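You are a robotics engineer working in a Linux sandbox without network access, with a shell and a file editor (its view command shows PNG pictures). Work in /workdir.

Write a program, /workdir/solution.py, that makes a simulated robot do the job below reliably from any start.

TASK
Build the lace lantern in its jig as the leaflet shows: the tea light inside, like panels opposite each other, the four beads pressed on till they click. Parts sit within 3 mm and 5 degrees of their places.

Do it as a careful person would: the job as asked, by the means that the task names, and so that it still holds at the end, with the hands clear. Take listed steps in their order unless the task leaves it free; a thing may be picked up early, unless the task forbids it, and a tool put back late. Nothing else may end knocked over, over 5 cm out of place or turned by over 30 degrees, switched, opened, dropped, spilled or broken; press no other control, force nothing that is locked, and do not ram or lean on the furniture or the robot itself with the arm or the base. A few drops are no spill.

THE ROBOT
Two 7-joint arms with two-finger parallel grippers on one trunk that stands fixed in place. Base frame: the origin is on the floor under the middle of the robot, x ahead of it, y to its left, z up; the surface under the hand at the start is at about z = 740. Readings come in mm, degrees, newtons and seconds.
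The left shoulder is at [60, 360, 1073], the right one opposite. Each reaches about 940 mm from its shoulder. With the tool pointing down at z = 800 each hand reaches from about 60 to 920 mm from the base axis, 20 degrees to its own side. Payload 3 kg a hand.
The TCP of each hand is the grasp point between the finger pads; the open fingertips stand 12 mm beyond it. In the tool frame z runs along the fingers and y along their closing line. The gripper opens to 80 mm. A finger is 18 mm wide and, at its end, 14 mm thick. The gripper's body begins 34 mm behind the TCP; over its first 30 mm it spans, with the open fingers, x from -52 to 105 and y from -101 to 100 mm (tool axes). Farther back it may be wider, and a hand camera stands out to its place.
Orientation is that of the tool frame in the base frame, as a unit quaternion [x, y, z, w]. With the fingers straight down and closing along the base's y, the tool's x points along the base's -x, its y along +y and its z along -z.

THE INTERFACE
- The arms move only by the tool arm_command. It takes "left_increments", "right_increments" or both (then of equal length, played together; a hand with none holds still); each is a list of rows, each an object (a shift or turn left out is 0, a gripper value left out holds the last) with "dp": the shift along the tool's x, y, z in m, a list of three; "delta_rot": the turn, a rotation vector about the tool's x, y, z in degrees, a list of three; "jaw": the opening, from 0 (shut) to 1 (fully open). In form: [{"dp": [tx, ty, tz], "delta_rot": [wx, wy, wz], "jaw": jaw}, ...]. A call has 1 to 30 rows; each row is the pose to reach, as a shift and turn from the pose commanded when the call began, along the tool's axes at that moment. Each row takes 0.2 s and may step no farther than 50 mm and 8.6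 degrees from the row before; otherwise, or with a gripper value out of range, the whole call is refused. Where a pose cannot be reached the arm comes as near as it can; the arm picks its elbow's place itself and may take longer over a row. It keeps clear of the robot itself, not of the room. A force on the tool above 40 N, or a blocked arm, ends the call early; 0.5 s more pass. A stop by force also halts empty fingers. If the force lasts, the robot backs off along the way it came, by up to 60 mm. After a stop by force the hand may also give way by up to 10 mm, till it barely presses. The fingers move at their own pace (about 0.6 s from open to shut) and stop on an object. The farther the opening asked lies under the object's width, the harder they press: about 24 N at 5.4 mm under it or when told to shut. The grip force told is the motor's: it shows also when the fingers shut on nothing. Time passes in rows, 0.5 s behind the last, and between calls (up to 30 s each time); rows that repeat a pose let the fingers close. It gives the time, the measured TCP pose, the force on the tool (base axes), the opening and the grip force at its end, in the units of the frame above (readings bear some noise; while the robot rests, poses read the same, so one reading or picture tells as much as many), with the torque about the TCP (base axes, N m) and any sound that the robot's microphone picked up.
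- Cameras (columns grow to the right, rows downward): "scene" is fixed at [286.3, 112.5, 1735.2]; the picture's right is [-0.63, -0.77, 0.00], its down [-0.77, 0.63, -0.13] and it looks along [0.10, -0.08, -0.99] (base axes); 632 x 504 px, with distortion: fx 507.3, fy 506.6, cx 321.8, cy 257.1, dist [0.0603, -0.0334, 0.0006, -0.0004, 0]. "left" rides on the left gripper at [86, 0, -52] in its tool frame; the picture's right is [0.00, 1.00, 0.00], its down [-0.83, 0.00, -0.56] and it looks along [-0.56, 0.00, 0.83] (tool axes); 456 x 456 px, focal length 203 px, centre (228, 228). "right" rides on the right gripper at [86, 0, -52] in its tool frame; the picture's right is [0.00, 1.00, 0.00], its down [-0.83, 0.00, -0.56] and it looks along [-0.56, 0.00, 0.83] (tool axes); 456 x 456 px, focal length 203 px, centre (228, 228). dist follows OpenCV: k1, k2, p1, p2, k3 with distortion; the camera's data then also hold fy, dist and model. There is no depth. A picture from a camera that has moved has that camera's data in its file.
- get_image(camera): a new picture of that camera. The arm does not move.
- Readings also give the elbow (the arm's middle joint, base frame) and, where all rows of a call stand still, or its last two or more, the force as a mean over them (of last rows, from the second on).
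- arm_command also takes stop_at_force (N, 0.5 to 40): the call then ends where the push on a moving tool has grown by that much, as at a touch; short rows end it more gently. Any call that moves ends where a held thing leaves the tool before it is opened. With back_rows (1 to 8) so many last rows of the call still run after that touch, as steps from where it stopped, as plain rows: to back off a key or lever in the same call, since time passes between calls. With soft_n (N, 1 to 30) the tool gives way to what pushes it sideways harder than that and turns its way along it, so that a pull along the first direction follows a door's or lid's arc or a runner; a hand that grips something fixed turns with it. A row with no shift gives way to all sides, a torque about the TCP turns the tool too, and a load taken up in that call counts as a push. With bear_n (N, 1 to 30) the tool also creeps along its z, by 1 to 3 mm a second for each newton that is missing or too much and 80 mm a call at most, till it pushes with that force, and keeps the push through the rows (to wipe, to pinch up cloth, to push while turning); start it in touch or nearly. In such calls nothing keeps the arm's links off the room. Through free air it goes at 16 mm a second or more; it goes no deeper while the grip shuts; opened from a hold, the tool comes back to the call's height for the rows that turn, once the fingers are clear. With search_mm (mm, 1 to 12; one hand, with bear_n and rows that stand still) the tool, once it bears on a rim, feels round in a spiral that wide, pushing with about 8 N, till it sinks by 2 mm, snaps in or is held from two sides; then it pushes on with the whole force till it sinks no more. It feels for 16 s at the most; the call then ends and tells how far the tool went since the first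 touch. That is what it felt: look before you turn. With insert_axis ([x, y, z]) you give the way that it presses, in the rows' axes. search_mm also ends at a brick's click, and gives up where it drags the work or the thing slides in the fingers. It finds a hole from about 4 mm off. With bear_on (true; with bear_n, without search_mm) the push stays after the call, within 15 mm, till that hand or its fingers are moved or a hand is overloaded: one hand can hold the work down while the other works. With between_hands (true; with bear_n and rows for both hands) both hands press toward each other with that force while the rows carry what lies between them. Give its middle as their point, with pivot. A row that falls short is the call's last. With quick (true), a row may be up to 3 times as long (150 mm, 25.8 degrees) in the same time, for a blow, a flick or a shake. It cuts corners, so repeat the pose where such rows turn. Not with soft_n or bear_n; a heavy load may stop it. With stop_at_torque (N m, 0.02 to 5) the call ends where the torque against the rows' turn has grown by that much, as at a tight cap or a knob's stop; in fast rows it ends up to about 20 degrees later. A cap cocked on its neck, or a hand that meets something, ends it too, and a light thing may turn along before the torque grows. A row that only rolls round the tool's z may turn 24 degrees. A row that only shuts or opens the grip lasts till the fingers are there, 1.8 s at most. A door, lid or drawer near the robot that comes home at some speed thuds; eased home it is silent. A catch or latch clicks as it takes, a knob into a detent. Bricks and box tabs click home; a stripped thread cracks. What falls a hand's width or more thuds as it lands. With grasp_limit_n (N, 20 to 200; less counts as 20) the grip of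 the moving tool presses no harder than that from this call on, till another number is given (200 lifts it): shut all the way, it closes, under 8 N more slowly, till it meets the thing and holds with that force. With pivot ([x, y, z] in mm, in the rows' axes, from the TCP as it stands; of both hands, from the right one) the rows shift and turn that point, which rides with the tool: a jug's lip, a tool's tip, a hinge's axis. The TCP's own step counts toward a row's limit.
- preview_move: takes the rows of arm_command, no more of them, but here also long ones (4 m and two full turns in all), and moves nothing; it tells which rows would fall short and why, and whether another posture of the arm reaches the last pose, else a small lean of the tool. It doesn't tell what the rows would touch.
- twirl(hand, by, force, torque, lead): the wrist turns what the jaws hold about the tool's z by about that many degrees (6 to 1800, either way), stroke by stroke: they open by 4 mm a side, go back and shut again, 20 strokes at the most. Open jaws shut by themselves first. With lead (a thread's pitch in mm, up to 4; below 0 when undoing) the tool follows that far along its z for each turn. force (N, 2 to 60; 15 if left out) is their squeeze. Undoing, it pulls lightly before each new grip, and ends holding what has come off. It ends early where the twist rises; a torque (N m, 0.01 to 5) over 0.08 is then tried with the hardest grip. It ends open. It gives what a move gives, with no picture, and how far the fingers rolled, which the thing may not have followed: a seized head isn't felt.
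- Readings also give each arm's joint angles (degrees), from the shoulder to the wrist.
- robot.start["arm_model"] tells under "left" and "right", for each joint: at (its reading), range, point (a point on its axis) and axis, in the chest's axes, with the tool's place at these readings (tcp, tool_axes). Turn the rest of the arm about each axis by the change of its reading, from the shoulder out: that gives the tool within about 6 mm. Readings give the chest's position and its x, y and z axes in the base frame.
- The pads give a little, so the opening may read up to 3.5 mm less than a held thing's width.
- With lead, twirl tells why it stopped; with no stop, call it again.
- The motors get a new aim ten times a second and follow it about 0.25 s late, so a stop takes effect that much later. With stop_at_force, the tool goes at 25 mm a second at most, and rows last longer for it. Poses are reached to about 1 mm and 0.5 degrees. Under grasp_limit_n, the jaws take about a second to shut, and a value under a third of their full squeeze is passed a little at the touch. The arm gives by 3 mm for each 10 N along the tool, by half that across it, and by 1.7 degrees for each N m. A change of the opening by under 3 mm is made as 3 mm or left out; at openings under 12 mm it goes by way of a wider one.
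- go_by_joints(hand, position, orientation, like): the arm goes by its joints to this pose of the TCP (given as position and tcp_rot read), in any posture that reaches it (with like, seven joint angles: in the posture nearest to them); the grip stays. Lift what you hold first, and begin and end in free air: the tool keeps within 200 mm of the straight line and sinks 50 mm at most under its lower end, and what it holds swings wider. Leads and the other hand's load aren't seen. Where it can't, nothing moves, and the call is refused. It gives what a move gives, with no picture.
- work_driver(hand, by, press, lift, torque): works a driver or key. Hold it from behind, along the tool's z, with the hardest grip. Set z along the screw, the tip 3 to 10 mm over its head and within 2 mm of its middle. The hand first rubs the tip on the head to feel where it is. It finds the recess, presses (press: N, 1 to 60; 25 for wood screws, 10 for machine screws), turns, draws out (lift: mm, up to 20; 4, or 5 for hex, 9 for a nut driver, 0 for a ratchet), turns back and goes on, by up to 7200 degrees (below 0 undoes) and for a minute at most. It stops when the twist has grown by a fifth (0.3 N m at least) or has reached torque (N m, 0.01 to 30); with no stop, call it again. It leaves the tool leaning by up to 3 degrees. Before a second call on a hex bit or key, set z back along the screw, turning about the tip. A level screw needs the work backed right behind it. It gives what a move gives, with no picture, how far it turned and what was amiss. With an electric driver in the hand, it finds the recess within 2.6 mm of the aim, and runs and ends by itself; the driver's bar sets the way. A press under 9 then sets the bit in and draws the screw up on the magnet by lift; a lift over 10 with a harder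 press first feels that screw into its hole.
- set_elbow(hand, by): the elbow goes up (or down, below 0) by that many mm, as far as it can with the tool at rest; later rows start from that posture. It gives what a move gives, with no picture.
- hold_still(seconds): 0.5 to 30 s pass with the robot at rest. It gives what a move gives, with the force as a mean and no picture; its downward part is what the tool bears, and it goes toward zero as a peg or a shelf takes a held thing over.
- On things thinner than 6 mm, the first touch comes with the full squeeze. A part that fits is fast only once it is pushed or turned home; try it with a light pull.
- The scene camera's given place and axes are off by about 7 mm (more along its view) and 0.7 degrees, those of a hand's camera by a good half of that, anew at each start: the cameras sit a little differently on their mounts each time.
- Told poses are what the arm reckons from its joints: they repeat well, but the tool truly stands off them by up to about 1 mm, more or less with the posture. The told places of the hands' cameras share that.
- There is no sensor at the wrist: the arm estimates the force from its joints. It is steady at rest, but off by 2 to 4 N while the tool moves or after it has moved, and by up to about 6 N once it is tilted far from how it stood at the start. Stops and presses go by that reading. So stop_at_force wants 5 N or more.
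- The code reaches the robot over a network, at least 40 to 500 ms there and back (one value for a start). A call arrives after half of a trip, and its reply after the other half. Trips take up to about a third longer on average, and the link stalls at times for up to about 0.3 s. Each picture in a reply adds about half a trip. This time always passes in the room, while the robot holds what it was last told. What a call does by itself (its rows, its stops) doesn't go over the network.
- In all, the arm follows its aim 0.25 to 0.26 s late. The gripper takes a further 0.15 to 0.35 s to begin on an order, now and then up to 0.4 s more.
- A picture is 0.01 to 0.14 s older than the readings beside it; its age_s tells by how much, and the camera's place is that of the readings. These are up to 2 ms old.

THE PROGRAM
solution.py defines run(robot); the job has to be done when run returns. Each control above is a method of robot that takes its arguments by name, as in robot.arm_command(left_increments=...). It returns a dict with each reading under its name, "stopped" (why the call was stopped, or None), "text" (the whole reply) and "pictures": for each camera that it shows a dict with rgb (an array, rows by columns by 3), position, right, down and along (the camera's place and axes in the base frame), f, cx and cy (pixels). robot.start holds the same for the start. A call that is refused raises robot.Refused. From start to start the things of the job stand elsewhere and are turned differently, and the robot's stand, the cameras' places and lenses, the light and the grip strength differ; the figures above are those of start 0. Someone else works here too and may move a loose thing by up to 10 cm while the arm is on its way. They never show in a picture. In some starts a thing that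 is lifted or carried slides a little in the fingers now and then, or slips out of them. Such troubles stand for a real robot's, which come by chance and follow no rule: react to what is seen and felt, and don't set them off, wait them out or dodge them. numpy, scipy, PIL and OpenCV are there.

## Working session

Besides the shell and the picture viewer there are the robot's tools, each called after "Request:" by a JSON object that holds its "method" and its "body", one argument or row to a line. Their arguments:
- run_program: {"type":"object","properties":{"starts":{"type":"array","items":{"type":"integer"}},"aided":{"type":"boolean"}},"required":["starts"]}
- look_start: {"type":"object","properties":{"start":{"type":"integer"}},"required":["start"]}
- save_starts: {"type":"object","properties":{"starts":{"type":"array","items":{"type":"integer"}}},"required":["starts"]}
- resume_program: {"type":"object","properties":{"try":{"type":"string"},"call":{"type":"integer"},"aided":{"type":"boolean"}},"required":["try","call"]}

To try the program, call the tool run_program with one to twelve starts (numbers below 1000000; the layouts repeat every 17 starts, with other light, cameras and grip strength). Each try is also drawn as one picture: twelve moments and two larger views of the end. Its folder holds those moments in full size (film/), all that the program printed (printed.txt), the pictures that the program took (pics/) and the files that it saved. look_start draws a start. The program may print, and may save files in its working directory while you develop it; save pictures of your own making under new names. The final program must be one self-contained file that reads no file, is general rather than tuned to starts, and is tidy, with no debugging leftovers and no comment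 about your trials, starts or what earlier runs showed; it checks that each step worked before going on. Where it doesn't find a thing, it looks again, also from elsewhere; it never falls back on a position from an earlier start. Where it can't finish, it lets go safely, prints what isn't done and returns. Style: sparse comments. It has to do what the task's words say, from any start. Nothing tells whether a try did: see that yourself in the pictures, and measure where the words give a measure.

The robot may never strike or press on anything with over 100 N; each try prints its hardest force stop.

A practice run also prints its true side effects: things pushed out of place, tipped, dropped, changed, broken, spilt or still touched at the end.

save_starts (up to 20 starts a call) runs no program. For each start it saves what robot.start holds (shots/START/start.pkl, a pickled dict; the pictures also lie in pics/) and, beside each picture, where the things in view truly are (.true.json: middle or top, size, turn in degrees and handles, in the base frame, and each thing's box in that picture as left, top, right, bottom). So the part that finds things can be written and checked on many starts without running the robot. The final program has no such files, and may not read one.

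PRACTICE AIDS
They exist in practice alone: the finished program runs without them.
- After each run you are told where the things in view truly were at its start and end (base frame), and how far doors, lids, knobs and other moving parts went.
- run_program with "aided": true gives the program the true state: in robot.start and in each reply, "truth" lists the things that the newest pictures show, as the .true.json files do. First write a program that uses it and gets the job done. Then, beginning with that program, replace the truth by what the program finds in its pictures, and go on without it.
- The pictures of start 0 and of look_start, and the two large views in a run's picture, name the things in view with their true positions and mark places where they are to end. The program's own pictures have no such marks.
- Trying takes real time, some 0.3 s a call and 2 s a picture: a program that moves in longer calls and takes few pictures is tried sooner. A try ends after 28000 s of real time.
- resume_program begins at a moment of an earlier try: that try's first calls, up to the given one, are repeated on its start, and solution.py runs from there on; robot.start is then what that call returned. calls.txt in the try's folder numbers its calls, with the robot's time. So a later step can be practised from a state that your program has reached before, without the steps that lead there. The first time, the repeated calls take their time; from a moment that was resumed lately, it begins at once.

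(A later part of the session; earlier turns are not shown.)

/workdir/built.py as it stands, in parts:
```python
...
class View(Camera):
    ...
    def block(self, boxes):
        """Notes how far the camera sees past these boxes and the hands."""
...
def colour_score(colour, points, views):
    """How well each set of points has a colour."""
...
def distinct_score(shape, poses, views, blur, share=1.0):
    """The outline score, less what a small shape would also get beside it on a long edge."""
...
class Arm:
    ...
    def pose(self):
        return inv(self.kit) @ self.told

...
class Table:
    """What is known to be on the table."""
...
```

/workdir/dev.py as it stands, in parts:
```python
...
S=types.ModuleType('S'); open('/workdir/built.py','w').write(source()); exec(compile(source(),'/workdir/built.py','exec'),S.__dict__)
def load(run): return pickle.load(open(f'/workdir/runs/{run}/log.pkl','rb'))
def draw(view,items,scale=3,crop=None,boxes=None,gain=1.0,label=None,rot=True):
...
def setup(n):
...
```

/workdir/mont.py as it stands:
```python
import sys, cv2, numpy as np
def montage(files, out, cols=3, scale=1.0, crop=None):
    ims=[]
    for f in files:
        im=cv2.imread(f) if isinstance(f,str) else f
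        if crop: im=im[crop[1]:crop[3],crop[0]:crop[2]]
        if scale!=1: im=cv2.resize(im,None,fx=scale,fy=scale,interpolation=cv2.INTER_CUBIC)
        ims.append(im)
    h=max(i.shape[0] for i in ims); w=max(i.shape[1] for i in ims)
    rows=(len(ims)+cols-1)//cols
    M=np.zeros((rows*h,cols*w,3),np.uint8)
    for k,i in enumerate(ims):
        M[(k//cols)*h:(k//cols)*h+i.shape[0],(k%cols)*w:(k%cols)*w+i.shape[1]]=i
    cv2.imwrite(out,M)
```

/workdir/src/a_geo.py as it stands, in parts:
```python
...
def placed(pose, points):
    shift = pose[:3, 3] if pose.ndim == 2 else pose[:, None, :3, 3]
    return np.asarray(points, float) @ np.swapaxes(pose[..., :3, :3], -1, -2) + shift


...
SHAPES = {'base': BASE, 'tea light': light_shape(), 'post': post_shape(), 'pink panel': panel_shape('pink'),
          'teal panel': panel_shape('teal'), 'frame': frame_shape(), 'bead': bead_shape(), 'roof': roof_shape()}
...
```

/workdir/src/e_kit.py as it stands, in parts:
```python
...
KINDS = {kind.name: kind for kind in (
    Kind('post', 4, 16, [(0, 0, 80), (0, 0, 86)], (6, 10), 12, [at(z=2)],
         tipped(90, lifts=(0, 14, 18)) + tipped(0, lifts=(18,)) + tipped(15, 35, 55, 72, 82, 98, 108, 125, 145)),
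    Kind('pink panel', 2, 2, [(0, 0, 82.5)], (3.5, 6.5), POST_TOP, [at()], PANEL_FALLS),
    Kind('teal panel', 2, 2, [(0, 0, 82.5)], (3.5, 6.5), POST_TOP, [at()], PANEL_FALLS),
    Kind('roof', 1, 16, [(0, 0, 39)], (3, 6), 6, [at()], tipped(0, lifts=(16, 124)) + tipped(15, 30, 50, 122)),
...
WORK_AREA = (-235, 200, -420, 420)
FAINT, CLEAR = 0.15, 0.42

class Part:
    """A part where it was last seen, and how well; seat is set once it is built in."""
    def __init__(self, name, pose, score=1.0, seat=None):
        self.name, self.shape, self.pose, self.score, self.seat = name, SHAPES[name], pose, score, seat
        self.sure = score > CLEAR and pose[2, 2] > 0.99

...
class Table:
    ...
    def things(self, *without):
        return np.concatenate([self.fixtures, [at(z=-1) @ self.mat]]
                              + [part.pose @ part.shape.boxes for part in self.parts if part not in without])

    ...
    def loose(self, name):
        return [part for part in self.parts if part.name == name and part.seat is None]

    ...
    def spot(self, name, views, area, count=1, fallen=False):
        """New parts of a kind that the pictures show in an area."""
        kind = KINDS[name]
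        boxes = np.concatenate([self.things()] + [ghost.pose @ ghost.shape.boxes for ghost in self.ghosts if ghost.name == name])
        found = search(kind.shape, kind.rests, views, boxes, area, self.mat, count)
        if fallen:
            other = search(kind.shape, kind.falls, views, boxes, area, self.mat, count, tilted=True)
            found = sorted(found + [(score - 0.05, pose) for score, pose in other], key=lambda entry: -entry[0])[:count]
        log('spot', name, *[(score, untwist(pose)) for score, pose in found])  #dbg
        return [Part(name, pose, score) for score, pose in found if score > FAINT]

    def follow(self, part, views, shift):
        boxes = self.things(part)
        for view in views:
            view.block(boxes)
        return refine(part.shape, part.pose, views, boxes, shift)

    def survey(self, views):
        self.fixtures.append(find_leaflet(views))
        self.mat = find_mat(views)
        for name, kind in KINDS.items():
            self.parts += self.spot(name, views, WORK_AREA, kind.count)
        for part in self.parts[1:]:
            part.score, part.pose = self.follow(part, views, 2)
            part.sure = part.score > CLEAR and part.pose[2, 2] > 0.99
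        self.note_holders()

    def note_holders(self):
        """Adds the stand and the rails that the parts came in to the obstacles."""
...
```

```bash
cd /workdir; cat src/f_job.py
```

```text
# The job

CAMERA = np.array([[0, -0.829, -0.559, 86], [1, 0, 0, 0], [0, -0.559, 0.829, -52], [0, 0, 0, 1]])


def camera_on(target, distance, yaw, lean):
    """The tool pose from which the camera sees the target clear of the fingers."""
    pose = tool_pose((0, 0, 0), yaw, lean)
    return at(*(target - placed(pose, CAMERA[:3, 3] + distance * np.array([-0.375, 0, 0.927])))) @ pose


def apart(one, other):
    return norm(untwist(inv(one) @ other))


class Job:
    def __init__(self, robot):
        self.robot, self.readings = robot, dict(robot.start)
        self.arms = [Arm(robot, self.readings, 'left', 1), Arm(robot, self.readings, 'right', -1)]
        self.table = Table()

    def other(self, arm):
        return self.arms[arm is self.arms[0]]

    def look(self, arm):
        picture = self.robot.get_image(camera=arm.name)['pictures'][arm.name]
        return View(picture, arm, [(each, each.told @ hand_boxes(each.opening)) for each in self.arms])

    # Moving

    def route(self, arm, end, opening):
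        """Up, across and down to a pose, no higher than the hand and its load need."""
        start, body, obstacles = arm.pose, hand_boxes(opening), self.table.obstacles(arm.load)
        if arm.load:
            load = grown(arm.grip @ arm.load.shape.boxes, 8)
            body = np.r_[body, load, at(z=15) @ load]
        if norm((end - start)[:2, 3]) < 6 and norm(untwist(inv(start) @ end)[3:]) < 5:
            return [end]
        for height in max(start[2, 3], end[2, 3]) + np.arange(0, 260, 15):
            up, over = (at(z=height - pose[2, 3]) @ pose for pose in (start, end))
            across = np.array([up] + arm.line(up, over, 20, 8))
            if clearance(across[:, None] @ body, obstacles).min() > 12:
                return [up] * int(height > start[2, 3] + 1) + [over] * int(height > end[2, 3] + 1) + [end]
        raise Setback('there is no clear way')

    def travel(self, arm, end, opening=80):
        if apart(end, arm.pose) > 3 or abs(opening - arm.opening) > 4:
            if arm.pose[2, 3] < 190 and opening > arm.opening + 4:
                arm.go(at(z=min(100, 195 - arm.pose[2, 3])) @ arm.pose)
            arm.go(*self.route(arm, end, max(opening, arm.opening)), jaw=opening)

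    def step_aside(self, arm):
        """Tells whether the arm had to move."""
        pose = inv(arm.kit) @ tool_pose((470, 420 * arm.side, 1080), -20 * arm.side)
        needed = apart(pose, arm.pose) > 10
        if needed:
            self.travel(arm, pose)
        return needed

    def gap(self, poses, busy):
        """How far an open hand at each pose is from the other hand at any of its poses."""
        hands = (np.array(busy)[:, None] @ hand_boxes(60)).reshape(-1, 4, 4)
        return clearance(np.array(poses)[:, None] @ hand_boxes(80), hands, 60.0)

    def make_way(self, arm, stops):
        """Has the idle hand give way if need be; tells whether the arm can then go through the stops."""
        idle = self.other(arm)
        if self.gap([idle.pose], arm.path(*stops, step=80, turn=30))[0] < 50:
            self.step_aside(idle)
        return arm.reaches(*stops) or self.step_aside(idle) and arm.reaches(*stops)

    def watch(self, holder, end):
        """Brings the idle hand to where it sees best how the part sits between the other hand's pads."""
        arm, part, tool = self.other(holder), holder.load, holder.pose
        part.pose = tool @ holder.grip
        target = 0.7 * placed(part.pose, part.shape.middle * 0.5) + 0.3 * placed(end @ holder.grip, part.shape.middle * 0.5)
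        poses = [camera_on(target, distance, -yaw * arm.side, lean) for yaw in range(-15, 136, 15)
                 for distance, lean in ((240, 45), (270, 30), (290, 48), (320, 32), (380, 25))]
        poses = np.array([arm.pose] + poses)
        busy = [at(z=10) @ tool, (tool + end) / 2, end]
        clear = (self.gap(poses, busy) > 25) & (clearance(poses[:, None] @ hand_boxes(80), self.table.obstacles(), 30.0) > 25)
        poses, merits = poses[clear], []
        for pose in poses:
            camera = Camera(pose @ CAMERA, np.r_[tool @ hand_boxes(holder.opening), pose @ hand_boxes(80)])
            points, _, _, length, gradient = camera.edges(part.shape, part.pose, self.table.things(part))
            slopes = jacobian(tool, points, gradient)[:, [0, 2, 4]]
            merits.append(np.linalg.slogdet(slopes.T * length @ slopes + np.eye(3))[1] + 1.5 * (apart(pose, arm.pose) < 1))
        for k in np.argsort(merits)[::-1][:10]:
            stops = self.route(arm, poses[k], 80)
            if self.gap(arm.path(*stops, step=60, turn=20), [tool]).min() > 15 and arm.reaches(*stops):
                self.travel(arm, poses[k])
                log('watch', merits[k], max(merits), untwist(poses[k] @ CAMERA)[:3], arm.yaw(poses[k]))  #dbg
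                if holder.reaches(end):
                    return
        self.step_aside(arm)

    # Looking round

    def tour(self, arm, stops):
        """Pictures from those of the poses that the arm reaches."""
        views = []
        for pose in stops:
            if self.make_way(arm, self.route(arm, pose, 80)):
                self.travel(arm, pose)
                views.append(self.look(arm))
        return views

    def views_of(self, target, distance):
        """Pictures of a place from several sides, from no nearer than the distance."""
        arm, obstacles, stops = self.arms[int(target[1] < 0)], self.table.obstacles(), []
        things = self.table.things()
        things = things[clearance(things[:, None], (at(*target) @ column(1, -1, 1))[None]) > 3]
        for yaw in (55, -5, -65, -125):
            poses = np.array([camera_on(target, distance + more, yaw * arm.side, lean)
                              for more in (0, 40, 80, 130) for lean in (10, -10, 25)])
            for pose in poses[clearance(poses[:, None] @ hand_boxes(80), obstacles, 25.0) > 20]:
                eye = placed(pose, CAMERA[:3, 3])
                if first_hit(eye, (target - eye)[None], things)[0] > 1:
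                    stops.append(pose)
                    break
        if len(stops) < 2:
            stops += [camera_on(target, 330, yaw * arm.side, -15) for yaw in (0, -90)]
        return self.tour(arm, sorted(stops, key=arm.yaw, reverse=arm.yaw(arm.pose) * arm.side > -35 * arm.side))

    def find_base(self):
        for x, y in ((540, 200), (470, 140), (620, 260)):
            views = []
            for arm in self.arms:
                arm.go(inv(arm.kit) @ tool_pose((x, y * arm.side, 1120), 0, -20), jaw=80)
                views.append(self.look(arm))
            for score, pose in search(BASE, [at(z=-MAT_Z)], views, NOTHING, around((0, 0), 250), self.table.mat):
                log('base', score, untwist(pose))  #dbg
                if score > 0.25:
                    pose = misfit(BASE, np.eye(4), at(*pose[:2, 3], 0, untwist(pose)[5]))[0]
                    for arm in self.arms:
                        arm.kit = arm.kit @ pose
                    return views
        raise Setback('the base is not to be seen')

    def prepare(self):
        """Finds the base, calibrates each hand's camera on it and takes stock."""
        views = self.find_base()
        unknown = [box(-250, 150, -400, 400, MAT_Z, 115), box(150, 400, -400, 400, MAT_Z, 60), box(240, 400, -400, 400, 60, 240)]
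        self.table.fixtures += unknown
        for arm in self.arms:
            stops = [tool_pose((30, y * arm.side, 230), 0, -20) for y in (230, 90)]
            stops += [camera_on(np.zeros(3), 240, yaw * arm.side, lean) for yaw, lean in ((65, -5), (0, 20), (-70, -5))]
            stops += [camera_on(80 * UP, 300, -50 * arm.side, 30)]
            self.step_aside(self.other(arm))
            views += self.tour(arm, stops)
            calibrate(arm, [view for view in views if view.arm is arm])
            log('cal', arm.name, untwist(arm.kit), untwist(arm.mount), [norm(v.own_error[:3, 3]).round(2) for v in views if v.arm is arm])  #dbg
        del self.table.fixtures[-len(unknown):]
        self.table.survey(views)
        keep('survey', self, views)  #dbg

    def confirm(self, part, fallen):
        """Close looks at a doubtful part; tells whether it is there."""
        views = self.views_of(part.middle, 110 + 2.5 * part.shape.radius)
        self.table.forget(part)
        found = self.table.spot(part.name, views, around(part.middle, 15 + part.shape.radius), fallen=fallen) if views else []
        keep('confirm', self, views, part=part, pose=(found or [part])[0].pose)  #dbg
        if found and found[0].score > (FAINT if part.name == 'bead' else 0.25):
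            found[0].sure = True
            self.table.parts += found
            return True
        self.table.ghosts.append(part)
        return False

    def hunt(self, name):
        """Looks for a missing part round the place where it was lost, then all over the table."""
        last = self.table.lost_at.get(name, np.zeros(3))
        places = sorted(grid([-120, 80], [-270, -90, 90, 270]), key=lambda place: norm(place - last[:2]))
        for x, y in [np.clip(last[:2], (-160, -330), (100, 330))] + places:
            views = self.views_of(np.array([x, y, 10]), 260)
            keep('hunt', self, views)  #dbg
            for part in self.table.spot(name, views, around((x, y), 140), 2, fallen=True) if views else []:
                self.table.parts.append(part)
                if self.confirm(part, True):
                    return
        self.table.ghosts.clear()
        raise Setback('it is not to be found')

    def lantern_views(self):
        """A picture from each hand, tied to the base."""
        views = [self.look(arm) for arm in self.arms]
        for view in views:
            anchor(view, self.table.things(self.table.base))
        return views

    # Taking a part

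    def choose(self, options):
        """The easiest of the plans that the arms can carry out."""
        refused = []
        for plan in sorted(options, key=lambda plan: plan.cost):
            arm, grasp, end = plan.arm, plan.grasp, plan.end
            if len(refused) > 30 or any(each is arm and min(apart(pose, grasp), apart(pose, end)) < 18 for each, pose in refused):
                continue
            way = self.route(arm, grasp, plan.opening)
            if self.make_way(arm, way + [at(z=130) @ grasp, at(z=130) @ end, end]):
                log('plan', plan.part.name, arm.name, plan.cost, plan.opening, plan.part.middle, 'yaw', arm.yaw(grasp), arm.yaw(end), 'grip', untwist(inv(plan.part.pose) @ grasp)[:3], 'lean', np.degrees(np.arccos([-grasp[2, 2], -end[2, 2]])))  #dbg
                return plan
            refused.append((arm, end if arm.reaches(*way) else grasp))
            log('unreachable', arm.name, plan.cost, untwist(grasp)[:3], arm.yaw(grasp), arm.yaw(end), refused[-1][1] is end)  #dbg
        return None

    def take(self, plan):
        """Looks at the part once more from just above, and grips it."""
        arm, part, kind, table = plan.arm, plan.part, KINDS[plan.part.name], self.table
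        self.travel(arm, at(z=40) @ plan.grasp, plan.opening)
        views = [self.look(arm)]
        score, pose = table.follow(part, views, 1.5)
        rest = at(*-part.pose[:2, 3], -ground(part.middle, table.mat)) @ part.pose
        nearby = search(part.shape, [rest], views, table.things(part), around(part.middle, 40 + part.shape.radius), table.mat)
        log('hover', part.score, score, untwist(pose @ inv(part.pose) @ at(*part.middle)) - np.r_[part.middle, 0, 0, 0], 'nearby', *[(s, (p - part.pose)[:3, 3]) for s, p in nearby])  #dbg
        keep('hover', self, views, part=part, pose=pose)  #dbg
        if score < 0.4 * min(part.score, 0.6) or any(other > score + 0.15 and misfit(part.shape, there, pose)[1] > 4 for other, there in nearby):
            table.forget(part)
            raise Setback('it is no longer where it was')
        shift = placed(pose, part.shape.middle) - part.middle
        pose = at(*np.clip(shift[:2], -4, 4)) @ part.pose if part.shape.round or pose[2, 2] < 0.99 else pose
        grasp, part.pose = pose @ inv(part.pose) @ plan.grasp, pose
        arm.go(at(z=40) @ grasp)
        if arm.play(arm.path(grasp, step=6), stop_at_force=8) and arm.pose[2, 3] > grasp[2, 3] + 2:
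            table.forget(part)
            raise Setback('the hand met something on the way down')
        arm.settle(np.zeros(3), grasp[:3, 3], 1.0, 1.0)
        arm.set_jaw(0)
        log('grip', arm.opening, untwist(inv(grasp) @ arm.pose))  #dbg
        if not max(kind.width - 4, 0.5) < arm.opening < kind.width + 2.5 + plan.opening - kind.opening - 7 * (plan.opening >= kind.opening + 7):
            arm.set_jaw(plan.opening)
            table.forget(part)
            raise Setback('the fingers did not get it')
        arm.grip = inv(arm.pose) @ pose
        arm.grip[1, 3] = (inv(grasp) @ pose)[1, 3]
        arm.load, arm.origin = part, pose

    def carry(self, arm, pose):
        """Takes the held part to a pose."""
        arm.go(at(z=16) @ arm.pose, step=8)
        arm.go(*self.route(arm, pose @ inv(arm.grip), arm.opening), step=35)

    def release(self, arm, opening):
        arm.load.pose = arm.pose @ arm.grip
        arm.set_jaw(opening)
        arm.go(at(z=45) @ arm.pose, step=15)

    # Setting it in

    def measure(self, arm):
        part, tool = arm.load, arm.pose
        part.pose = tool @ arm.grip
        views = self.lantern_views()
        part.pose = self.table.held_pose(part, tool, views)
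        keep('measure', self, views, part=part, pose=part.pose, tool=tool, grip=arm.grip)  #dbg
        arm.grip = inv(tool) @ part.pose
        return views

    def start_panel(self, arm, goal, side):
        """One lower corner into its groove, then the other, so that the panel's length need not fit at once."""
        def tool(x, z, tilt):
            return goal @ at(side * (37.5 + x), 0, POST_TOP + z, 0, side * tilt) @ at(-side * 37.5) @ inv(arm.grip)
        start, corner = tool(-1.2, 2.5, 3.5), placed(arm.grip, [side * 15, 0, 0])
        arm.go(at(z=2) @ start, start)
        arm.settle(corner, placed(start, corner), 0.4, 1.0)
        stops = [tool(-1.2, -2, 3.5), tool(1, -2.5, 3.5), tool(1, -8, 3.5), tool(0, -14, 0)]
        log('corners', *[untwist(inv(goal) @ arm.pose @ arm.grip @ at(s * 37.5))[:3] for s in (side, -side)])  #dbg
        return not arm.play(arm.path(*stops, step=1.6, turn=0.9), stop_at_force=5)

    def insert(self, arm, goal, attempt):
        """Lowers the held part into its seat; tells whether it went all the way."""
        name, depth = arm.load.name, KINDS[arm.load.name].depth

        def height():
            return (arm.pose @ arm.grip)[2, 3] - goal[2, 3]
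        arm.snapped = False
        if 'panel' in name:
            if not self.start_panel(arm, goal, np.sign(goal[:3, 0] @ arm.pose[:3, 0]) * (-1) ** attempt):
                return False
            arm.lower(height() - 5, 10, 4)
            arm.lower(min(height(), 8) + 4, 7)
        else:
            arm.go(at(z=depth + 3) @ goal @ inv(arm.grip))
            arm.settle(arm.grip[:3, 3], goal[:3, 3] + (depth + 3) * UP, 0.4, 1.0)
            arm.lower(height() + 5, 6)
        log('height', height())  #dbg
        if name == 'post' and height() > 6:
            arm.play([arm.pose] * 3, bear_n=6, search_mm=3, insert_axis=list(-arm.pose[2, :3]))
            log('searched', height(), untwist(inv(goal) @ arm.pose @ arm.grip))  #dbg
        if name == 'bead':
            for force in (20, 30):
                if height() < 5 and not arm.snapped:
                    arm.lower(0.4 * force + 2, force)
                    log('pressed', height(), arm.snapped)  #dbg
            return height() < 3
        return height() < min(depth / 2, 4)

    def set_in(self, plan, seat):
        """Carries the held part over its seat, measures it there and sets it in."""
        arm, part, kind = plan.arm, plan.part, KINDS[plan.part.name]
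        self.carry(arm, at(z=kind.depth + 32) @ seat)
        self.watch(arm, seat @ inv(arm.grip))
        for attempt in range(6):
            self.measure(arm)
            seat = misfit(part.shape, part.pose, seat)[0]
            arm.go(at(z=kind.depth + 7) @ seat @ inv(arm.grip))
            goal = self.table.goal(part, seat, self.measure(arm))
            aside = 0.45 * min(attempt, 3) * (attempt > 1) * np.array([np.cos(2.4 * attempt), np.sin(2.4 * attempt)])
            if self.insert(arm, at(*aside) @ goal, attempt):
                return
            arm.go(at(z=seat[2, 3] + kind.depth + 20 - (arm.pose @ arm.grip)[2, 3]) @ arm.pose, step=10)
        raise Setback('it would not go in')

    def press_bead(self, arm, seat):
        """Pushes a bead that sits on its pin home with the fingertips."""
        tip = tool_pose(seat[:3, 3] + 36 * UP, -40 * arm.side)
        self.make_way(arm, self.route(arm, tip, 80))
        self.travel(arm, at(z=20) @ tip, 0)
        arm.go(tip, step=8)
        for force in (20, 32):
            if not arm.snapped:
                arm.lower(0.4 * force + 5, force)
        arm.go(at(z=45) @ tip, step=15)

    def move_into_the_open(self, part):
        """Puts an awkwardly placed part down where there is room round it."""
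        table, kind = self.table, KINDS[part.name]
        obstacles, level = table.obstacles(part), ground(part.middle, table.mat)
        if part.name == 'bead':
            pose, wider = at(*part.middle[:2], part.middle[2] - 8), 5
            rests = [at()]
        else:
            pose, wider = part.pose, 0
            rests = [rest for rest in kind.rests[:0] + kind.falls[:1] + [kind.resting(at())] if abs(rest[2, 2] - pose[2, 2]) < 0.7][:1]
        spots = grid(np.arange(-150, 80, 20), np.arange(-300, 301, 20), [MAT_Z])
        spots = spots[(ground(1.1 * spots, table.mat) == MAT_Z) & (norm((spots - part.middle)[:, :2], axis=1) > 40)]
        gaps = clearance((twist(np.c_[spots, 0 * spots]) @ column(1, 5, 150))[:, None], table.things(part)[table.things(part)[:, 2, 3] > MAT_Z], 110.0)
        spot = spots[np.argmax(gaps - norm(spots - (-120, 0, 0), axis=1) / 20)]
        targets = [at(*spot, yaw) @ at(*-placed(rest, part.shape.middle)[:2]) @ rest for rest in rests for yaw in ((0,) if wider else (0, 90, 180, 270))]
        plan = self.choose([each for target in targets for each in plans(self.arms, part, pose, target, obstacles, wider)])
        if plan is None:
            table.forget(part)
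            raise Setback('the hand cannot get at it')
        target = plan.end @ inv(plan.grasp) @ part.pose
        self.take(plan)
        self.carry(plan.arm, at(z=35) @ target)
        plan.arm.lower(40, 6)
        self.release(plan.arm, plan.opening)
        part.sure = False

    def attempt(self, name, seat):
        """One try at a step; tells whether it is done."""
        table, kind = self.table, KINDS[name]
        if not table.loose(name):
            self.hunt(name)
        parts = [part for part in table.loose(name) if part.sure] or table.loose(name)[:1]
        if not parts[0].sure:
            self.confirm(parts[0], False)
            return False
        plan = self.choose([plan for part in parts for plan in plans(self.arms, part, part.pose, seat, table.obstacles(part))])
        if plan is None:
            self.move_into_the_open(parts[0])
            return False
        arm, part = plan.arm, plan.part
        seat = misfit(part.shape, plan.end @ inv(plan.grasp) @ part.pose, seat)[0]
        self.take(plan)
        self.set_in(plan, seat)
        self.release(arm, kind.opening)
        part.seat = seat
        if name == 'bead' and not arm.snapped:
            self.press_bead(arm, seat)
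        views = self.lantern_views()
        score = table.check(part, views)
        keep('placed', self, views, part=part, pose=part.pose)  #dbg
        if score < 0.1:
            table.forget(part)
            raise Setback('it is not seen in its place')
        return True

    def recover(self):
        """Puts back what is still held, and lifts the hands."""
        for arm in self.arms:
            if arm.load and arm.dropped:
                arm.load.pose = arm.pose @ arm.grip
                self.table.forget(arm.load)
                self.table.ghosts.clear()
                arm.load = None
            if arm.load:
                part = arm.load
                self.make_way(arm, self.route(arm, at(z=40) @ arm.origin @ inv(arm.grip), arm.opening))
                self.carry(arm, at(z=40) @ arm.origin)
                arm.lower(43, 6)
                if part.name == 'post' and (arm.pose @ arm.grip - arm.origin)[2, 3] > 6:
                    arm.play([arm.pose] * 3, bear_n=6, search_mm=4, insert_axis=list(-arm.pose[2, :3]))
                self.release(arm, KINDS[part.name].opening)
                part.sure = False
            elif arm.pose[2, 3] < 170:
                arm.go(at(z=50) @ arm.pose, step=15)

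    def do_step(self, name, seat):
        log('==', name, seat[:3, 3], self.readings['time_s'])  #dbg
        for _ in range(12):
            try:
                self.recover_if_needed()
                if self.attempt(name, seat):
                    return True
            except (Setback, self.robot.Refused) as setback:
                log('SETBACK', name, setback)  #dbg
                print(name, setback)  #dbg
                self.upset = True
        return False

    upset = False

    def recover_if_needed(self):
        if self.upset:
            self.recover()
            self.upset = False

    def build(self):
        self.prepare()
        for name, seat in STEPS:
            if not self.do_step(name, seat):
                print('not done:', name)
                break
        for arm in sorted(self.arms, key=lambda arm: -arm.pose[2, 3]):
            self.step_aside(arm)
        log('end', self.readings['time_s'])  #dbg


def run(robot):
    Job(robot).build()
```

```bash
cd /workdir; cat dev.py shim.py build.py t10.py; ls runs shots | head -80
```

```text
import sys, types, pickle, glob, time, numpy as np, cv2
from mont import montage
np.set_printoptions(precision=2,suppress=True,linewidth=220)
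def source(): return ''.join(open(f).read() for f in sorted(glob.glob('/workdir/src/*.py')))
S=types.ModuleType('S'); open('/workdir/built.py','w').write(source()); exec(compile(source(),'/workdir/built.py','exec'),S.__dict__)
def load(run): return pickle.load(open(f'/workdir/runs/{run}/log.pkl','rb'))
def draw(view,items,scale=3,crop=None,boxes=None,gain=1.0,label=None,rot=True):
    im=cv2.resize(np.clip(view.rgb[...,::-1]*gain,0,255).astype(np.uint8),None,fx=scale,fy=scale,interpolation=cv2.INTER_CUBIC)
    allp=[]
    for shape,T in items:
        P,g,off,w=S.edge_matches(view,shape,T,np.zeros((0,4,4)) if boxes is None else boxes,1.5)
        uv=view.pixels(S.placed(np.linalg.inv(view.pose),P)); allp.append(view.pixels(S.placed(np.linalg.inv(view.pose)@T,shape.points)))
        for q,o,ww in zip(uv,off,w):
            cv2.circle(im,tuple(np.round(((q+.5)*scale-.5)*16).astype(int)),16,(0,255,0) if abs(o)<.6 and ww>.05 else (0,0,255),-1,cv2.LINE_AA,4)
    if crop:
        a=allp[0]; c=((a.min(0)+a.max(0))/2*scale).astype(int); c=np.clip(c,crop//2,im.shape[0]-crop//2)
        im=im[c[1]-crop//2:c[1]+crop//2,c[0]-crop//2:c[0]+crop//2]
    im=cv2.rotate(im,cv2.ROTATE_180) if rot else im.copy()
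    if label: cv2.putText(im,label,(4,14),0,0.45,(0,255,255),1)
    return im
class A:
    def __init__(s,n): s.name=n; s.kit=S.at(550,0,766); s.mount=np.eye(4); s.offset=np.zeros(3); s.told=np.eye(4); s.birch=np.array([0.03,-0.09])
def oldview(entry,arms):
    tag,h,pic,st=entry; hands=[]
    for n,a in arms.items():
        T=S.at(*st[n+'_position']); T[:3,:3]=S.Rotation.from_quat(st[n+'_tcp_rot']).as_matrix()
        hands.append((a,T@S.hand_boxes(st[n+'_gripper_width'])))
    v=S.View(pic,arms[h],hands); v.tag=tag; v.st=st
    v.tool=S.at(*st[h+'_position']); v.tool[:3,:3]=S.Rotation.from_quat(st[h+'_tcp_rot']).as_matrix()
    v.lever=v.told[:3,3]-v.tool[:3,3]
    return v
NONE=np.zeros((0,4,4))

KIND={'post':'post','pink lace':'pink panel','teal lace':'teal panel','tea light':'tea light','frame':'frame','roof':'roof','bead':'bead'}
def truth_parts(tr,B):
    out=[]
    for t in tr:
        k=[v for n,v in KIND.items() if n in t['name']]
        if not k: continue
        k=k[0]; c=np.array(t['centre'])-B; z=t['foot_top_z'][0]-B[2]+(12 if k=='post' else 0)
        out.append((k,S.at(c[0],c[1],z,t['yaw'])))
    return out
def setup(n):
    L=load(f'011_start{n}'); B,d=pickle.load(open('/workdir/cal11.pkl','rb'))[n]; arms={h:A(h) for h in d}
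    for h in d: arms[h].__dict__.update(d[h])
    V=[oldview(l,arms) for l in L]
    for v in V[:14]: S.anchor(v,NONE)
    tr={}
    for l in L[:14]:
        for t in l[3]['truth']: tr[(t['name'],tuple(t['centre']))]=t
    return B,arms,V,truth_parts(tr.values(),B)
def arms0():
    arms={h:A(h) for h in('left','right')}
    arms['right'].kit=S.at(503.6,-15.2,766.4,-.35); arms['right'].mount=S.twist([3.3,2.1,-6.9,-.28,0,-.28])
    arms['left'].kit=S.at(502.5,-13.5,765.3,-.23); arms['left'].mount=S.twist([1.4,1.45,5.14,.18,-.03,.35])
    return arms
S.log=lambda *a: None; S.keep=lambda *a,**k: None
class Run:
    def __init__(s,run):
        s.dir=glob.glob(f'/workdir/runs/{run}')[0]; d=pickle.load(open(s.dir+'/log.pkl','rb')); s.kept,s.calls=d['kept'],d['calls']
        fs=sorted((f for f in glob.glob(s.dir+'/pics/*.png') if not f.split('/')[-1].startswith('000')),key=lambda f:int(f.split('/')[-1].split('_')[0]))
        ns=[k+1 for k,c in enumerate(s.calls) if c[2]['pictures']]; assert len(ns)==len(fs),(len(ns),len(fs)); s.files=dict(zip(ns,fs))
    def pic(s,number,cam):
        p=dict(s.calls[number-1][2]['pictures'][cam]); p['rgb']=cv2.imread(s.files[number])[...,::-1]; p['number']=number; return p
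    def scene(s,k):
        e=s.kept[k] if isinstance(k,(int,np.integer)) else k
        job=S.Job.__new__(S.Job); job.readings={}
        for c in s.calls[:e['call']]:
            if c[0]!='get_image' and c[0]!='preview_move': job.readings.update(c[2])
        job.arms=[S.Arm(None,job.readings,n,a['side']) for n,a in e['arms'].items()]
        for a in job.arms: a.__dict__.update(e['arms'][a.name])
        arms={a.name:a for a in job.arms}; views=[]
        for v in e['views']:
            w=S.View(s.pic(v['number'],v['arm']),arms[v['arm']],[(arms[n],h) for n,h in v['hands']]); w.locate(S.untwist(v['own_error'])); views.append(w)
        t=job.table=S.Table(); t.parts=[S.Part(*p) for p in e['parts']]; t.base=t.parts[0]; t.fixtures=list(e['fixtures']); t.mat=e['mat']
        return e,job,views,(t.parts[e['part']] if e['part'] is not None else None)
    def at(s,call): return min(range(len(s.kept)),key=lambda k:abs(s.kept[k]['call']-call))
    def show(s,calls,out='/workdir/v/a.png',scale=2.5,crop=450,cols=4,gain=1.3):
        ims=[]
        for c in calls:
            e,job,views,part=s.scene(s.at(c))
            for v in views:
                items=[(S.SHAPES[e['name']],e['pose'])]
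                ims.append(draw(v,items,scale,crop,job.table.things(part),gain,f"{e['call']} {e['tag']} {v.arm.name}"))
        montage(ims,out,cols)


import pickle as _pickle, traceback as _tb, time as _time
np.set_printoptions(precision=2, suppress=True, linewidth=250)
_KEPT, _CALLS, _F = [], [], []
def _fmt(a):
    if isinstance(a, (float, np.floating)): return '%.2f' % a
    if isinstance(a, (list, tuple)): return '[' + ', '.join(map(_fmt, a)) + ']'
    return ' '.join(str(a).split())
def log(*a):
    if not _F: _F.append(open('out.txt', 'w'))
    print(len(_CALLS), *map(_fmt, a), file=_F[0]); _F[0].flush()
def keep(tag, job, views, part=None, **data):
    _KEPT.append(dict(tag=tag, call=len(_CALLS), arms={a.name: dict(kit=a.kit, mount=a.mount, offset=a.offset, birch=a.birch, side=a.side) for a in job.arms},
                      views=[dict(number=v.number, arm=v.arm.name, hands=[(a.name, h) for a, h in v.told_hands], own_error=v.own_error) for v in views],
                      parts=[(p.name, p.pose.copy(), p.score, p.seat) for p in job.table.parts], part=job.table.parts.index(part) if part in job.table.parts else None,
                      name=part and part.name, fixtures=list(job.table.fixtures), mat=job.table.mat, **data))
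class _Rec:
    def __init__(s, robot): s.r, s.start, s.Refused = robot, robot.start, robot.Refused
    def __getattr__(s, name):
        def call(**kw):
            out = getattr(s.r, name)(**kw)
            _CALLS.append((name, {k: v for k, v in kw.items() if 'increments' not in k}, dict(out, pictures={c: {k: v for k, v in p.items() if k != 'rgb'} for c, p in out['pictures'].items()})))
            for p in out['pictures'].values(): p['number'] = len(_CALLS)
            if 'heard' in out['text']: log('HEARD', [l for l in out['text'].split('\n') if l.startswith('heard')])
            return out
        return call
_run = run
def run(robot):
    try:
        _run(_Rec(robot))
    except Exception:
        log(_tb.format_exc()); print(_tb.format_exc()[-600:])
    finally:
        log('cpu', _time.process_time())
        _pickle.dump(dict(kept=_KEPT, calls=_CALLS), open('log.pkl', 'wb'))
import sys, glob
src=''.join(open(f).read() for f in sorted(glob.glob('/workdir/src/*.py')))
if 'final' in sys.argv: src=''.join(l for l in src.splitlines(True) if not l.rstrip().endswith('#dbg'))
else: src+=open('/workdir/shim.py').read()+''.join(open(f).read() for f in sys.argv[1:])
compile(src,'solution.py','exec'); open('/workdir/solution.py','w').write(src); print(src.count('\n'),'lines')
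from dev import *
from numpy.linalg import inv,norm
S.log=lambda *a: print(*a) if 0 else None
for n in map(int,sys.argv[1:]):
    B,arms,V,parts=setup(n); views=[v for v in V[:14] if v.tag!='cal 240 0 -25']; t=time.time()
    T=S.Table(); T.survey(views); out=[]
    for p in T.parts[1:]:
        e=min([S.misfit(p.shape,p.pose,Q)[1:] for k,Q in parts if k==p.name]); out.append(f'{p.name[:4]} {p.score:.2f}/{e[0]:.1f}/{e[1]:.0f}')
    print(n,len(out),*out,round(time.time()-t),sep='|')
    A2=[S.Arm(None,{},'left',1),S.Arm(None,{},'right',-1)]
    for a in A2: a.kit=S.at(*B)
    out=[]; t=time.time()
    for name,seat in S.STEPS:
        ps=[pl for p in T.loose(name) for pl in S.plans(A2,p,p.pose,seat,T.obstacles(p))]
        if not ps: out.append(name+' NONE'); p=T.loose(name)[0]; p.pose=p.seat=seat; continue
        pl=min(ps,key=lambda p:p.cost); pl.part.pose=pl.part.seat=seat
        out.append(f'{name[:4]} {pl.arm.name[0]} {pl.cost:.1f} {np.degrees(np.arccos(-pl.grasp[2,2])):.0f}/{np.degrees(np.arccos(-pl.end[2,2])):.0f}')
    print('   ',*out,round(time.time()-t),sep='|',flush=True)
runs:
002_start0
003_start0
004_start0
005_start0
006_start0
007_start0
008_start0
009_start0
010_start0
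011_start1
011_start10
011_start11
011_start12
011_start2
011_start3
011_start4
011_start5
011_start6
011_start7
011_start8
011_start9
012_start0
013_start0

shots:
0
1
10
11
12
13
14
15
16
2
3
4
5
6
7
8
9
```

View /workdir/start0/pics/000_scene.png

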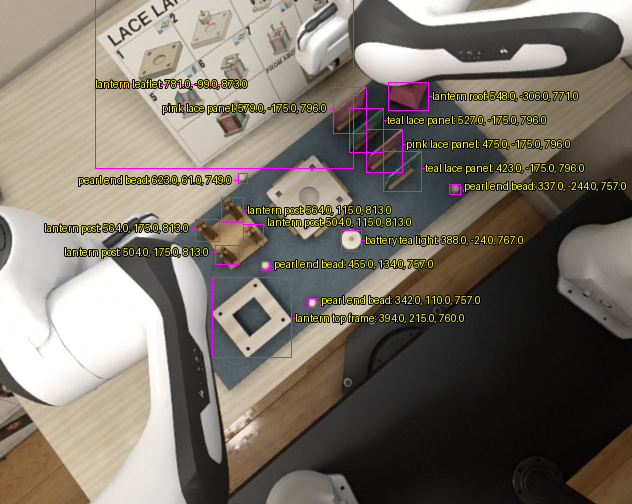

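```bash
cd /workdir; export OMP_NUM_THREADS=1 OPENBLAS_NUM_THREADS=1
python3 - <<'E'
import re
p='src/e_kit.py'; s=open(p).read()
s=s.replace("""        for name, kind in KINDS.items():
            self.parts += self.spot(name, views, WORK_AREA, kind.count)
        for part in self.parts[1:]:
            part.score, part.pose = self.follow(part, views, 2)
            part.sure = part.score > CLEAR and part.pose[2, 2] > 0.99
        self.note_holders()
""","""        for names in (('post', 'teal panel', 'pink panel', 'roof', 'frame'), KINDS):
            for name in names:
                self.parts += self.spot(name, views, WORK_AREA, KINDS[name].count - len(self.loose(name)))
            self.parts[1:] = [Part(part.name, *self.follow(part, views, 2)[::-1]) for part in self.parts[1:]]
            if names is not KINDS:
                self.parts = [part for part in self.parts if part.sure]
        self.note_holders()
""")
s=s.replace("""        kind = KINDS[name]
        boxes = np.concatenate([self.things()] + [ghost""","""        kind = KINDS[name]
        if count < 1:
            return []
        boxes = np.concatenate([self.things()] + [ghost""")
s=s.replace("FAINT, CLEAR = 0.15, 0.42","FAINT, CLEAR = 0.15, 0.35")
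s=s.replace("self.sure = score > CLEAR and pose[2, 2] > 0.99","self.sure = score > CLEAR and pose[2, 2] > 0.99")
open(p,'w').write(s)
p='t10.py'; s=open(p).read()
s=s.replace("    A2=[","    pickle.dump(([(p.name,p.pose,p.score) for p in T.parts],T.fixtures,T.mat,B,parts),open(f'v/tab{n}.pkl','wb')); sys.stdout.flush(); continue\n    A2=[")
open(p,'w').write(s)
E
(python3 t10.py 1 4 2 3 5 7 > o1.txt 2>&1 &); python3 t10.py 6 8 9 10 11 12 > o2.txt 2>&1; sleep 20; cat o1.txt o2.txt
```

```text
1|15|post 0.50/0.1/0|post 0.48/0.3/0|post 0.48/0.2/1|post 0.47/0.3/2|teal 0.52/0.7/1|teal 0.47/0.3/1|pink 0.54/0.6/1|roof 0.53/0.5/1|fram 0.78/0.2/0|pink 0.24/55.0/2|tea  0.64/0.3/0|bead 0.78/0.2/0|bead 0.45/0.3/0|bead 0.30/1.2/0|bead 0.30/1.7/90|61
4|14|post 0.52/0.3/0|post 0.49/0.2/0|post 0.47/0.4/1|post 0.46/0.7/3|teal 0.51/0.9/1|teal 0.45/0.2/0|pink 0.52/0.9/1|roof 0.48/0.7/1|fram 0.75/0.3/0|tea  0.63/0.4/0|bead 0.79/0.2/0|bead 0.78/0.2/0|bead 0.71/0.3/0|bead 0.65/0.2/0|55
2|15|post 0.50/0.4/0|post 0.48/0.4/0|post 0.46/0.8/3|post 0.42/0.6/1|teal 0.53/1.4/1|teal 0.42/0.5/0|pink 0.51/1.0/1|pink 0.49/0.2/0|roof 0.55/0.9/1|fram 0.76/0.6/1|tea  0.63/0.4/0|bead 0.79/0.3/0|bead 0.67/0.3/0|bead 0.63/0.3/0|bead 0.49/0.4/0|53
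3|15|post 0.48/0.2/0|post 0.48/0.3/0|post 0.45/0.4/1|post 0.45/0.7/3|teal 0.54/1.2/1|teal 0.41/0.3/1|pink 0.52/0.7/1|pink 0.51/0.4/0|roof 0.53/0.5/0|fram 0.78/0.4/0|tea  0.65/0.4/0|bead 0.77/0.2/0|bead 0.71/0.5/0|bead 0.43/0.5/0|bead 0.30/1.0/0|50
5|15|post 0.48/0.3/0|post 0.47/0.5/0|post 0.42/0.5/1|post 0.43/0.8/4|teal 0.53/1.1/1|teal 0.41/0.4/1|pink 0.50/0.3/0|pink 0.49/1.0/1|roof 0.53/0.4/0|fram 0.76/0.4/0|tea  0.66/0.6/0|bead 0.77/0.3/0|bead 0.70/0.6/0|bead 0.70/0.4/0|bead 0.39/0.2/0|54
7|15|post 0.51/0.3/1|post 0.48/0.3/0|post 0.47/0.6/1|post 0.46/0.4/3|teal 0.55/0.9/1|teal 0.46/0.1/0|pink 0.52/0.9/1|pink 0.51/0.1/0|roof 0.53/0.6/0|fram 0.77/0.4/0|tea  0.63/0.5/0|bead 0.72/0.4/0|bead 0.64/0.5/0|bead 0.52/0.4/0|bead 0.44/0.8/0|52
11|15|post 0.48/0.4/1|post 0.48/0.5/0|post 0.45/0.5/3|post 0.42/0.5/2|pink 0.52/1.5/1|pink 0.47/0.4/0|teal 0.53/0.9/1|teal 0.55/0.7/1|roof 0.52/0.4/0|fram 0.76/0.5/0|tea  0.66/0.5/0|bead 0.73/0.5/0|bead 0.72/0.2/0|bead 0.40/0.6/0|bead 0.32/0.8/0|29
   |tea  l 3.9 0/0|post l 4.7 0/0|post l 4.6 0/0|post l 4.8 0/0|post l 4.7 0/0|pink r 4.6 0/0|pink r 4.7 1/0|teal r 5.6 1/0|teal r 4.8 1/0|fram l 4.0 0/0|bead r 4.1 0/0|bead l 4.2 0/0|bead r 5.3 0/0|bead l 7.1 10/10|roof r 4.6 0/0|26
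6|14|post 0.50/0.1/0|post 0.50/0.1/0|post 0.51/0.2/1|post 0.47/0.2/1|teal 0.53/1.0/1|teal 0.42/0.2/1|pink 0.56/0.9/1|roof 0.55/0.6/1|fram 0.77/0.2/0|tea  0.62/0.4/0|bead 0.78/0.2/0|bead 0.66/0.3/0|bead 0.38/1.5/90|bead 0.29/0.8/0|60
8|15|post 0.49/0.4/0|post 0.45/0.5/1|post 0.42/0.9/4|post 0.39/0.6/1|teal 0.49/1.4/2|teal 0.42/0.3/1|pink 0.46/1.2/1|pink 0.55/1.0/1|roof 0.52/0.6/0|fram 0.74/0.8/0|tea  0.63/0.7/0|bead 0.79/0.5/0|bead 0.73/0.5/0|bead 0.68/0.7/0|bead 0.58/0.5/0|53
9|15|post 0.49/0.4/0|post 0.45/0.3/0|post 0.43/0.6/4|post 0.41/0.7/1|teal 0.53/1.3/1|teal 0.40/1.1/2|pink 0.48/1.1/1|roof 0.52/0.3/1|fram 0.72/0.5/0|pink 0.50/0.2/0|tea  0.68/0.5/0|bead 0.64/0.5/0|bead 0.63/0.4/0|bead 0.55/0.9/0|bead 0.41/0.2/0|55
10|15|post 0.49/0.3/0|post 0.48/0.3/0|post 0.43/0.5/2|post 0.41/0.2/1|teal 0.50/1.0/1|teal 0.43/0.3/1|pink 0.48/1.2/1|roof 0.57/0.5/1|fram 0.76/0.4/0|pink 0.45/0.1/1|tea  0.63/0.5/0|bead 0.71/0.9/0|bead 0.67/0.7/0|bead 0.35/2.2/90|bead 0.30/0.8/0|54
11|15|post 0.48/0.4/1|post 0.48/0.6/0|post 0.45/0.5/3|post 0.42/0.6/2|teal 0.52/1.1/1|teal 0.39/0.2/0|pink 0.52/1.4/1|roof 0.53/0.4/0|fram 0.76/0.6/0|pink 0.47/0.4/0|tea  0.66/0.5/0|bead 0.73/0.5/0|bead 0.72/0.2/0|bead 0.40/0.6/0|bead 0.32/0.8/0|56
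12|15|post 0.49/0.4/0|post 0.45/0.6/0|post 0.41/1.1/4|post 0.37/0.5/1|teal 0.50/1.2/1|teal 0.39/0.4/0|pink 0.48/1.6/1|roof 0.52/0.5/1|fram 0.73/0.7/0|pink 0.47/0.5/0|tea  0.65/0.7/0|bead 0.79/0.5/0|bead 0.74/0.6/0|bead 0.64/0.7/0|bead 0.21/1.1/0|58
```

```bash
cd /workdir; export OMP_NUM_THREADS=1 OPENBLAS_NUM_THREADS=1; pkill -f t10.py
cat > t11.py <<'E'
from dev import *
from numpy.linalg import inv,norm
n=int(sys.argv[1])
B,arms,V,parts=setup(n); views=[v for v in V[:14] if v.tag!='cal 240 0 -25']
ps,fx,mat,B,parts=pickle.load(open(f'v/tab{n}.pkl','rb'))
T=S.Table(); T.parts=[S.Part(*p) for p in ps if p[0]!='pink panel' or p[2]>.4]; T.fixtures=fx[:5]; T.mat=mat
sh=S.SHAPES['pink panel']
for v in views: v.block(T.things())
for k,Q in parts:
    if k=='pink panel':
        print(Q[:3,3],S.distinct_score(sh,Q[None],views,1.2),S.distinct_score(sh,Q[None],views,2.4),S.colour_score('pink',S.placed(Q[None],sh.core),views),[S.colour_score('pink',S.placed(Q[None],sh.core[j:j+1]),views) for j in range(6)])
        last=Q
Q=min([Q for k,Q in parts if k=='pink panel'],key=lambda Q:Q[0,3])
montage([draw(v,[(sh,Q)],2,400,T.things(),1.2) for v in views],'v/a.png',4)
E
python3 t11.py 4;python3 t11.py 6; python3 t11.py 1
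```

```text
[  75. -160.  -18.] [0.59] [0.59] [0.73] [array([0.86]), array([0.23]), array([0.89]), array([0.74]), array([0.54]), array([0.67])]
[ -29. -160.  -18.] [0.44] [0.39] [0.44] [array([0.48]), array([0.42]), array([0.43]), array([0.49]), array([0.48]), array([0.3])]
[  75. -160.  -18.] [0.61] [0.62] [0.85] [array([0.92]), array([0.84]), array([0.92]), array([0.79]), array([0.56]), array([0.76])]
[ -29. -160.  -18.] [0.46] [0.39] [0.51] [array([0.55]), array([0.44]), array([0.54]), array([0.55]), array([0.53]), array([0.48])]
[  75. -160.  -18.] [0.61] [0.61] [0.86] [array([0.91]), array([0.9]), array([0.92]), array([0.6]), array([0.]), array([0.78])]
[ -29. -160.  -18.] [0.49] [0.4] [0.5] [array([0.47]), array([0.43]), array([0.49]), array([0.52]), array([0.55]), array([0.65])]
```

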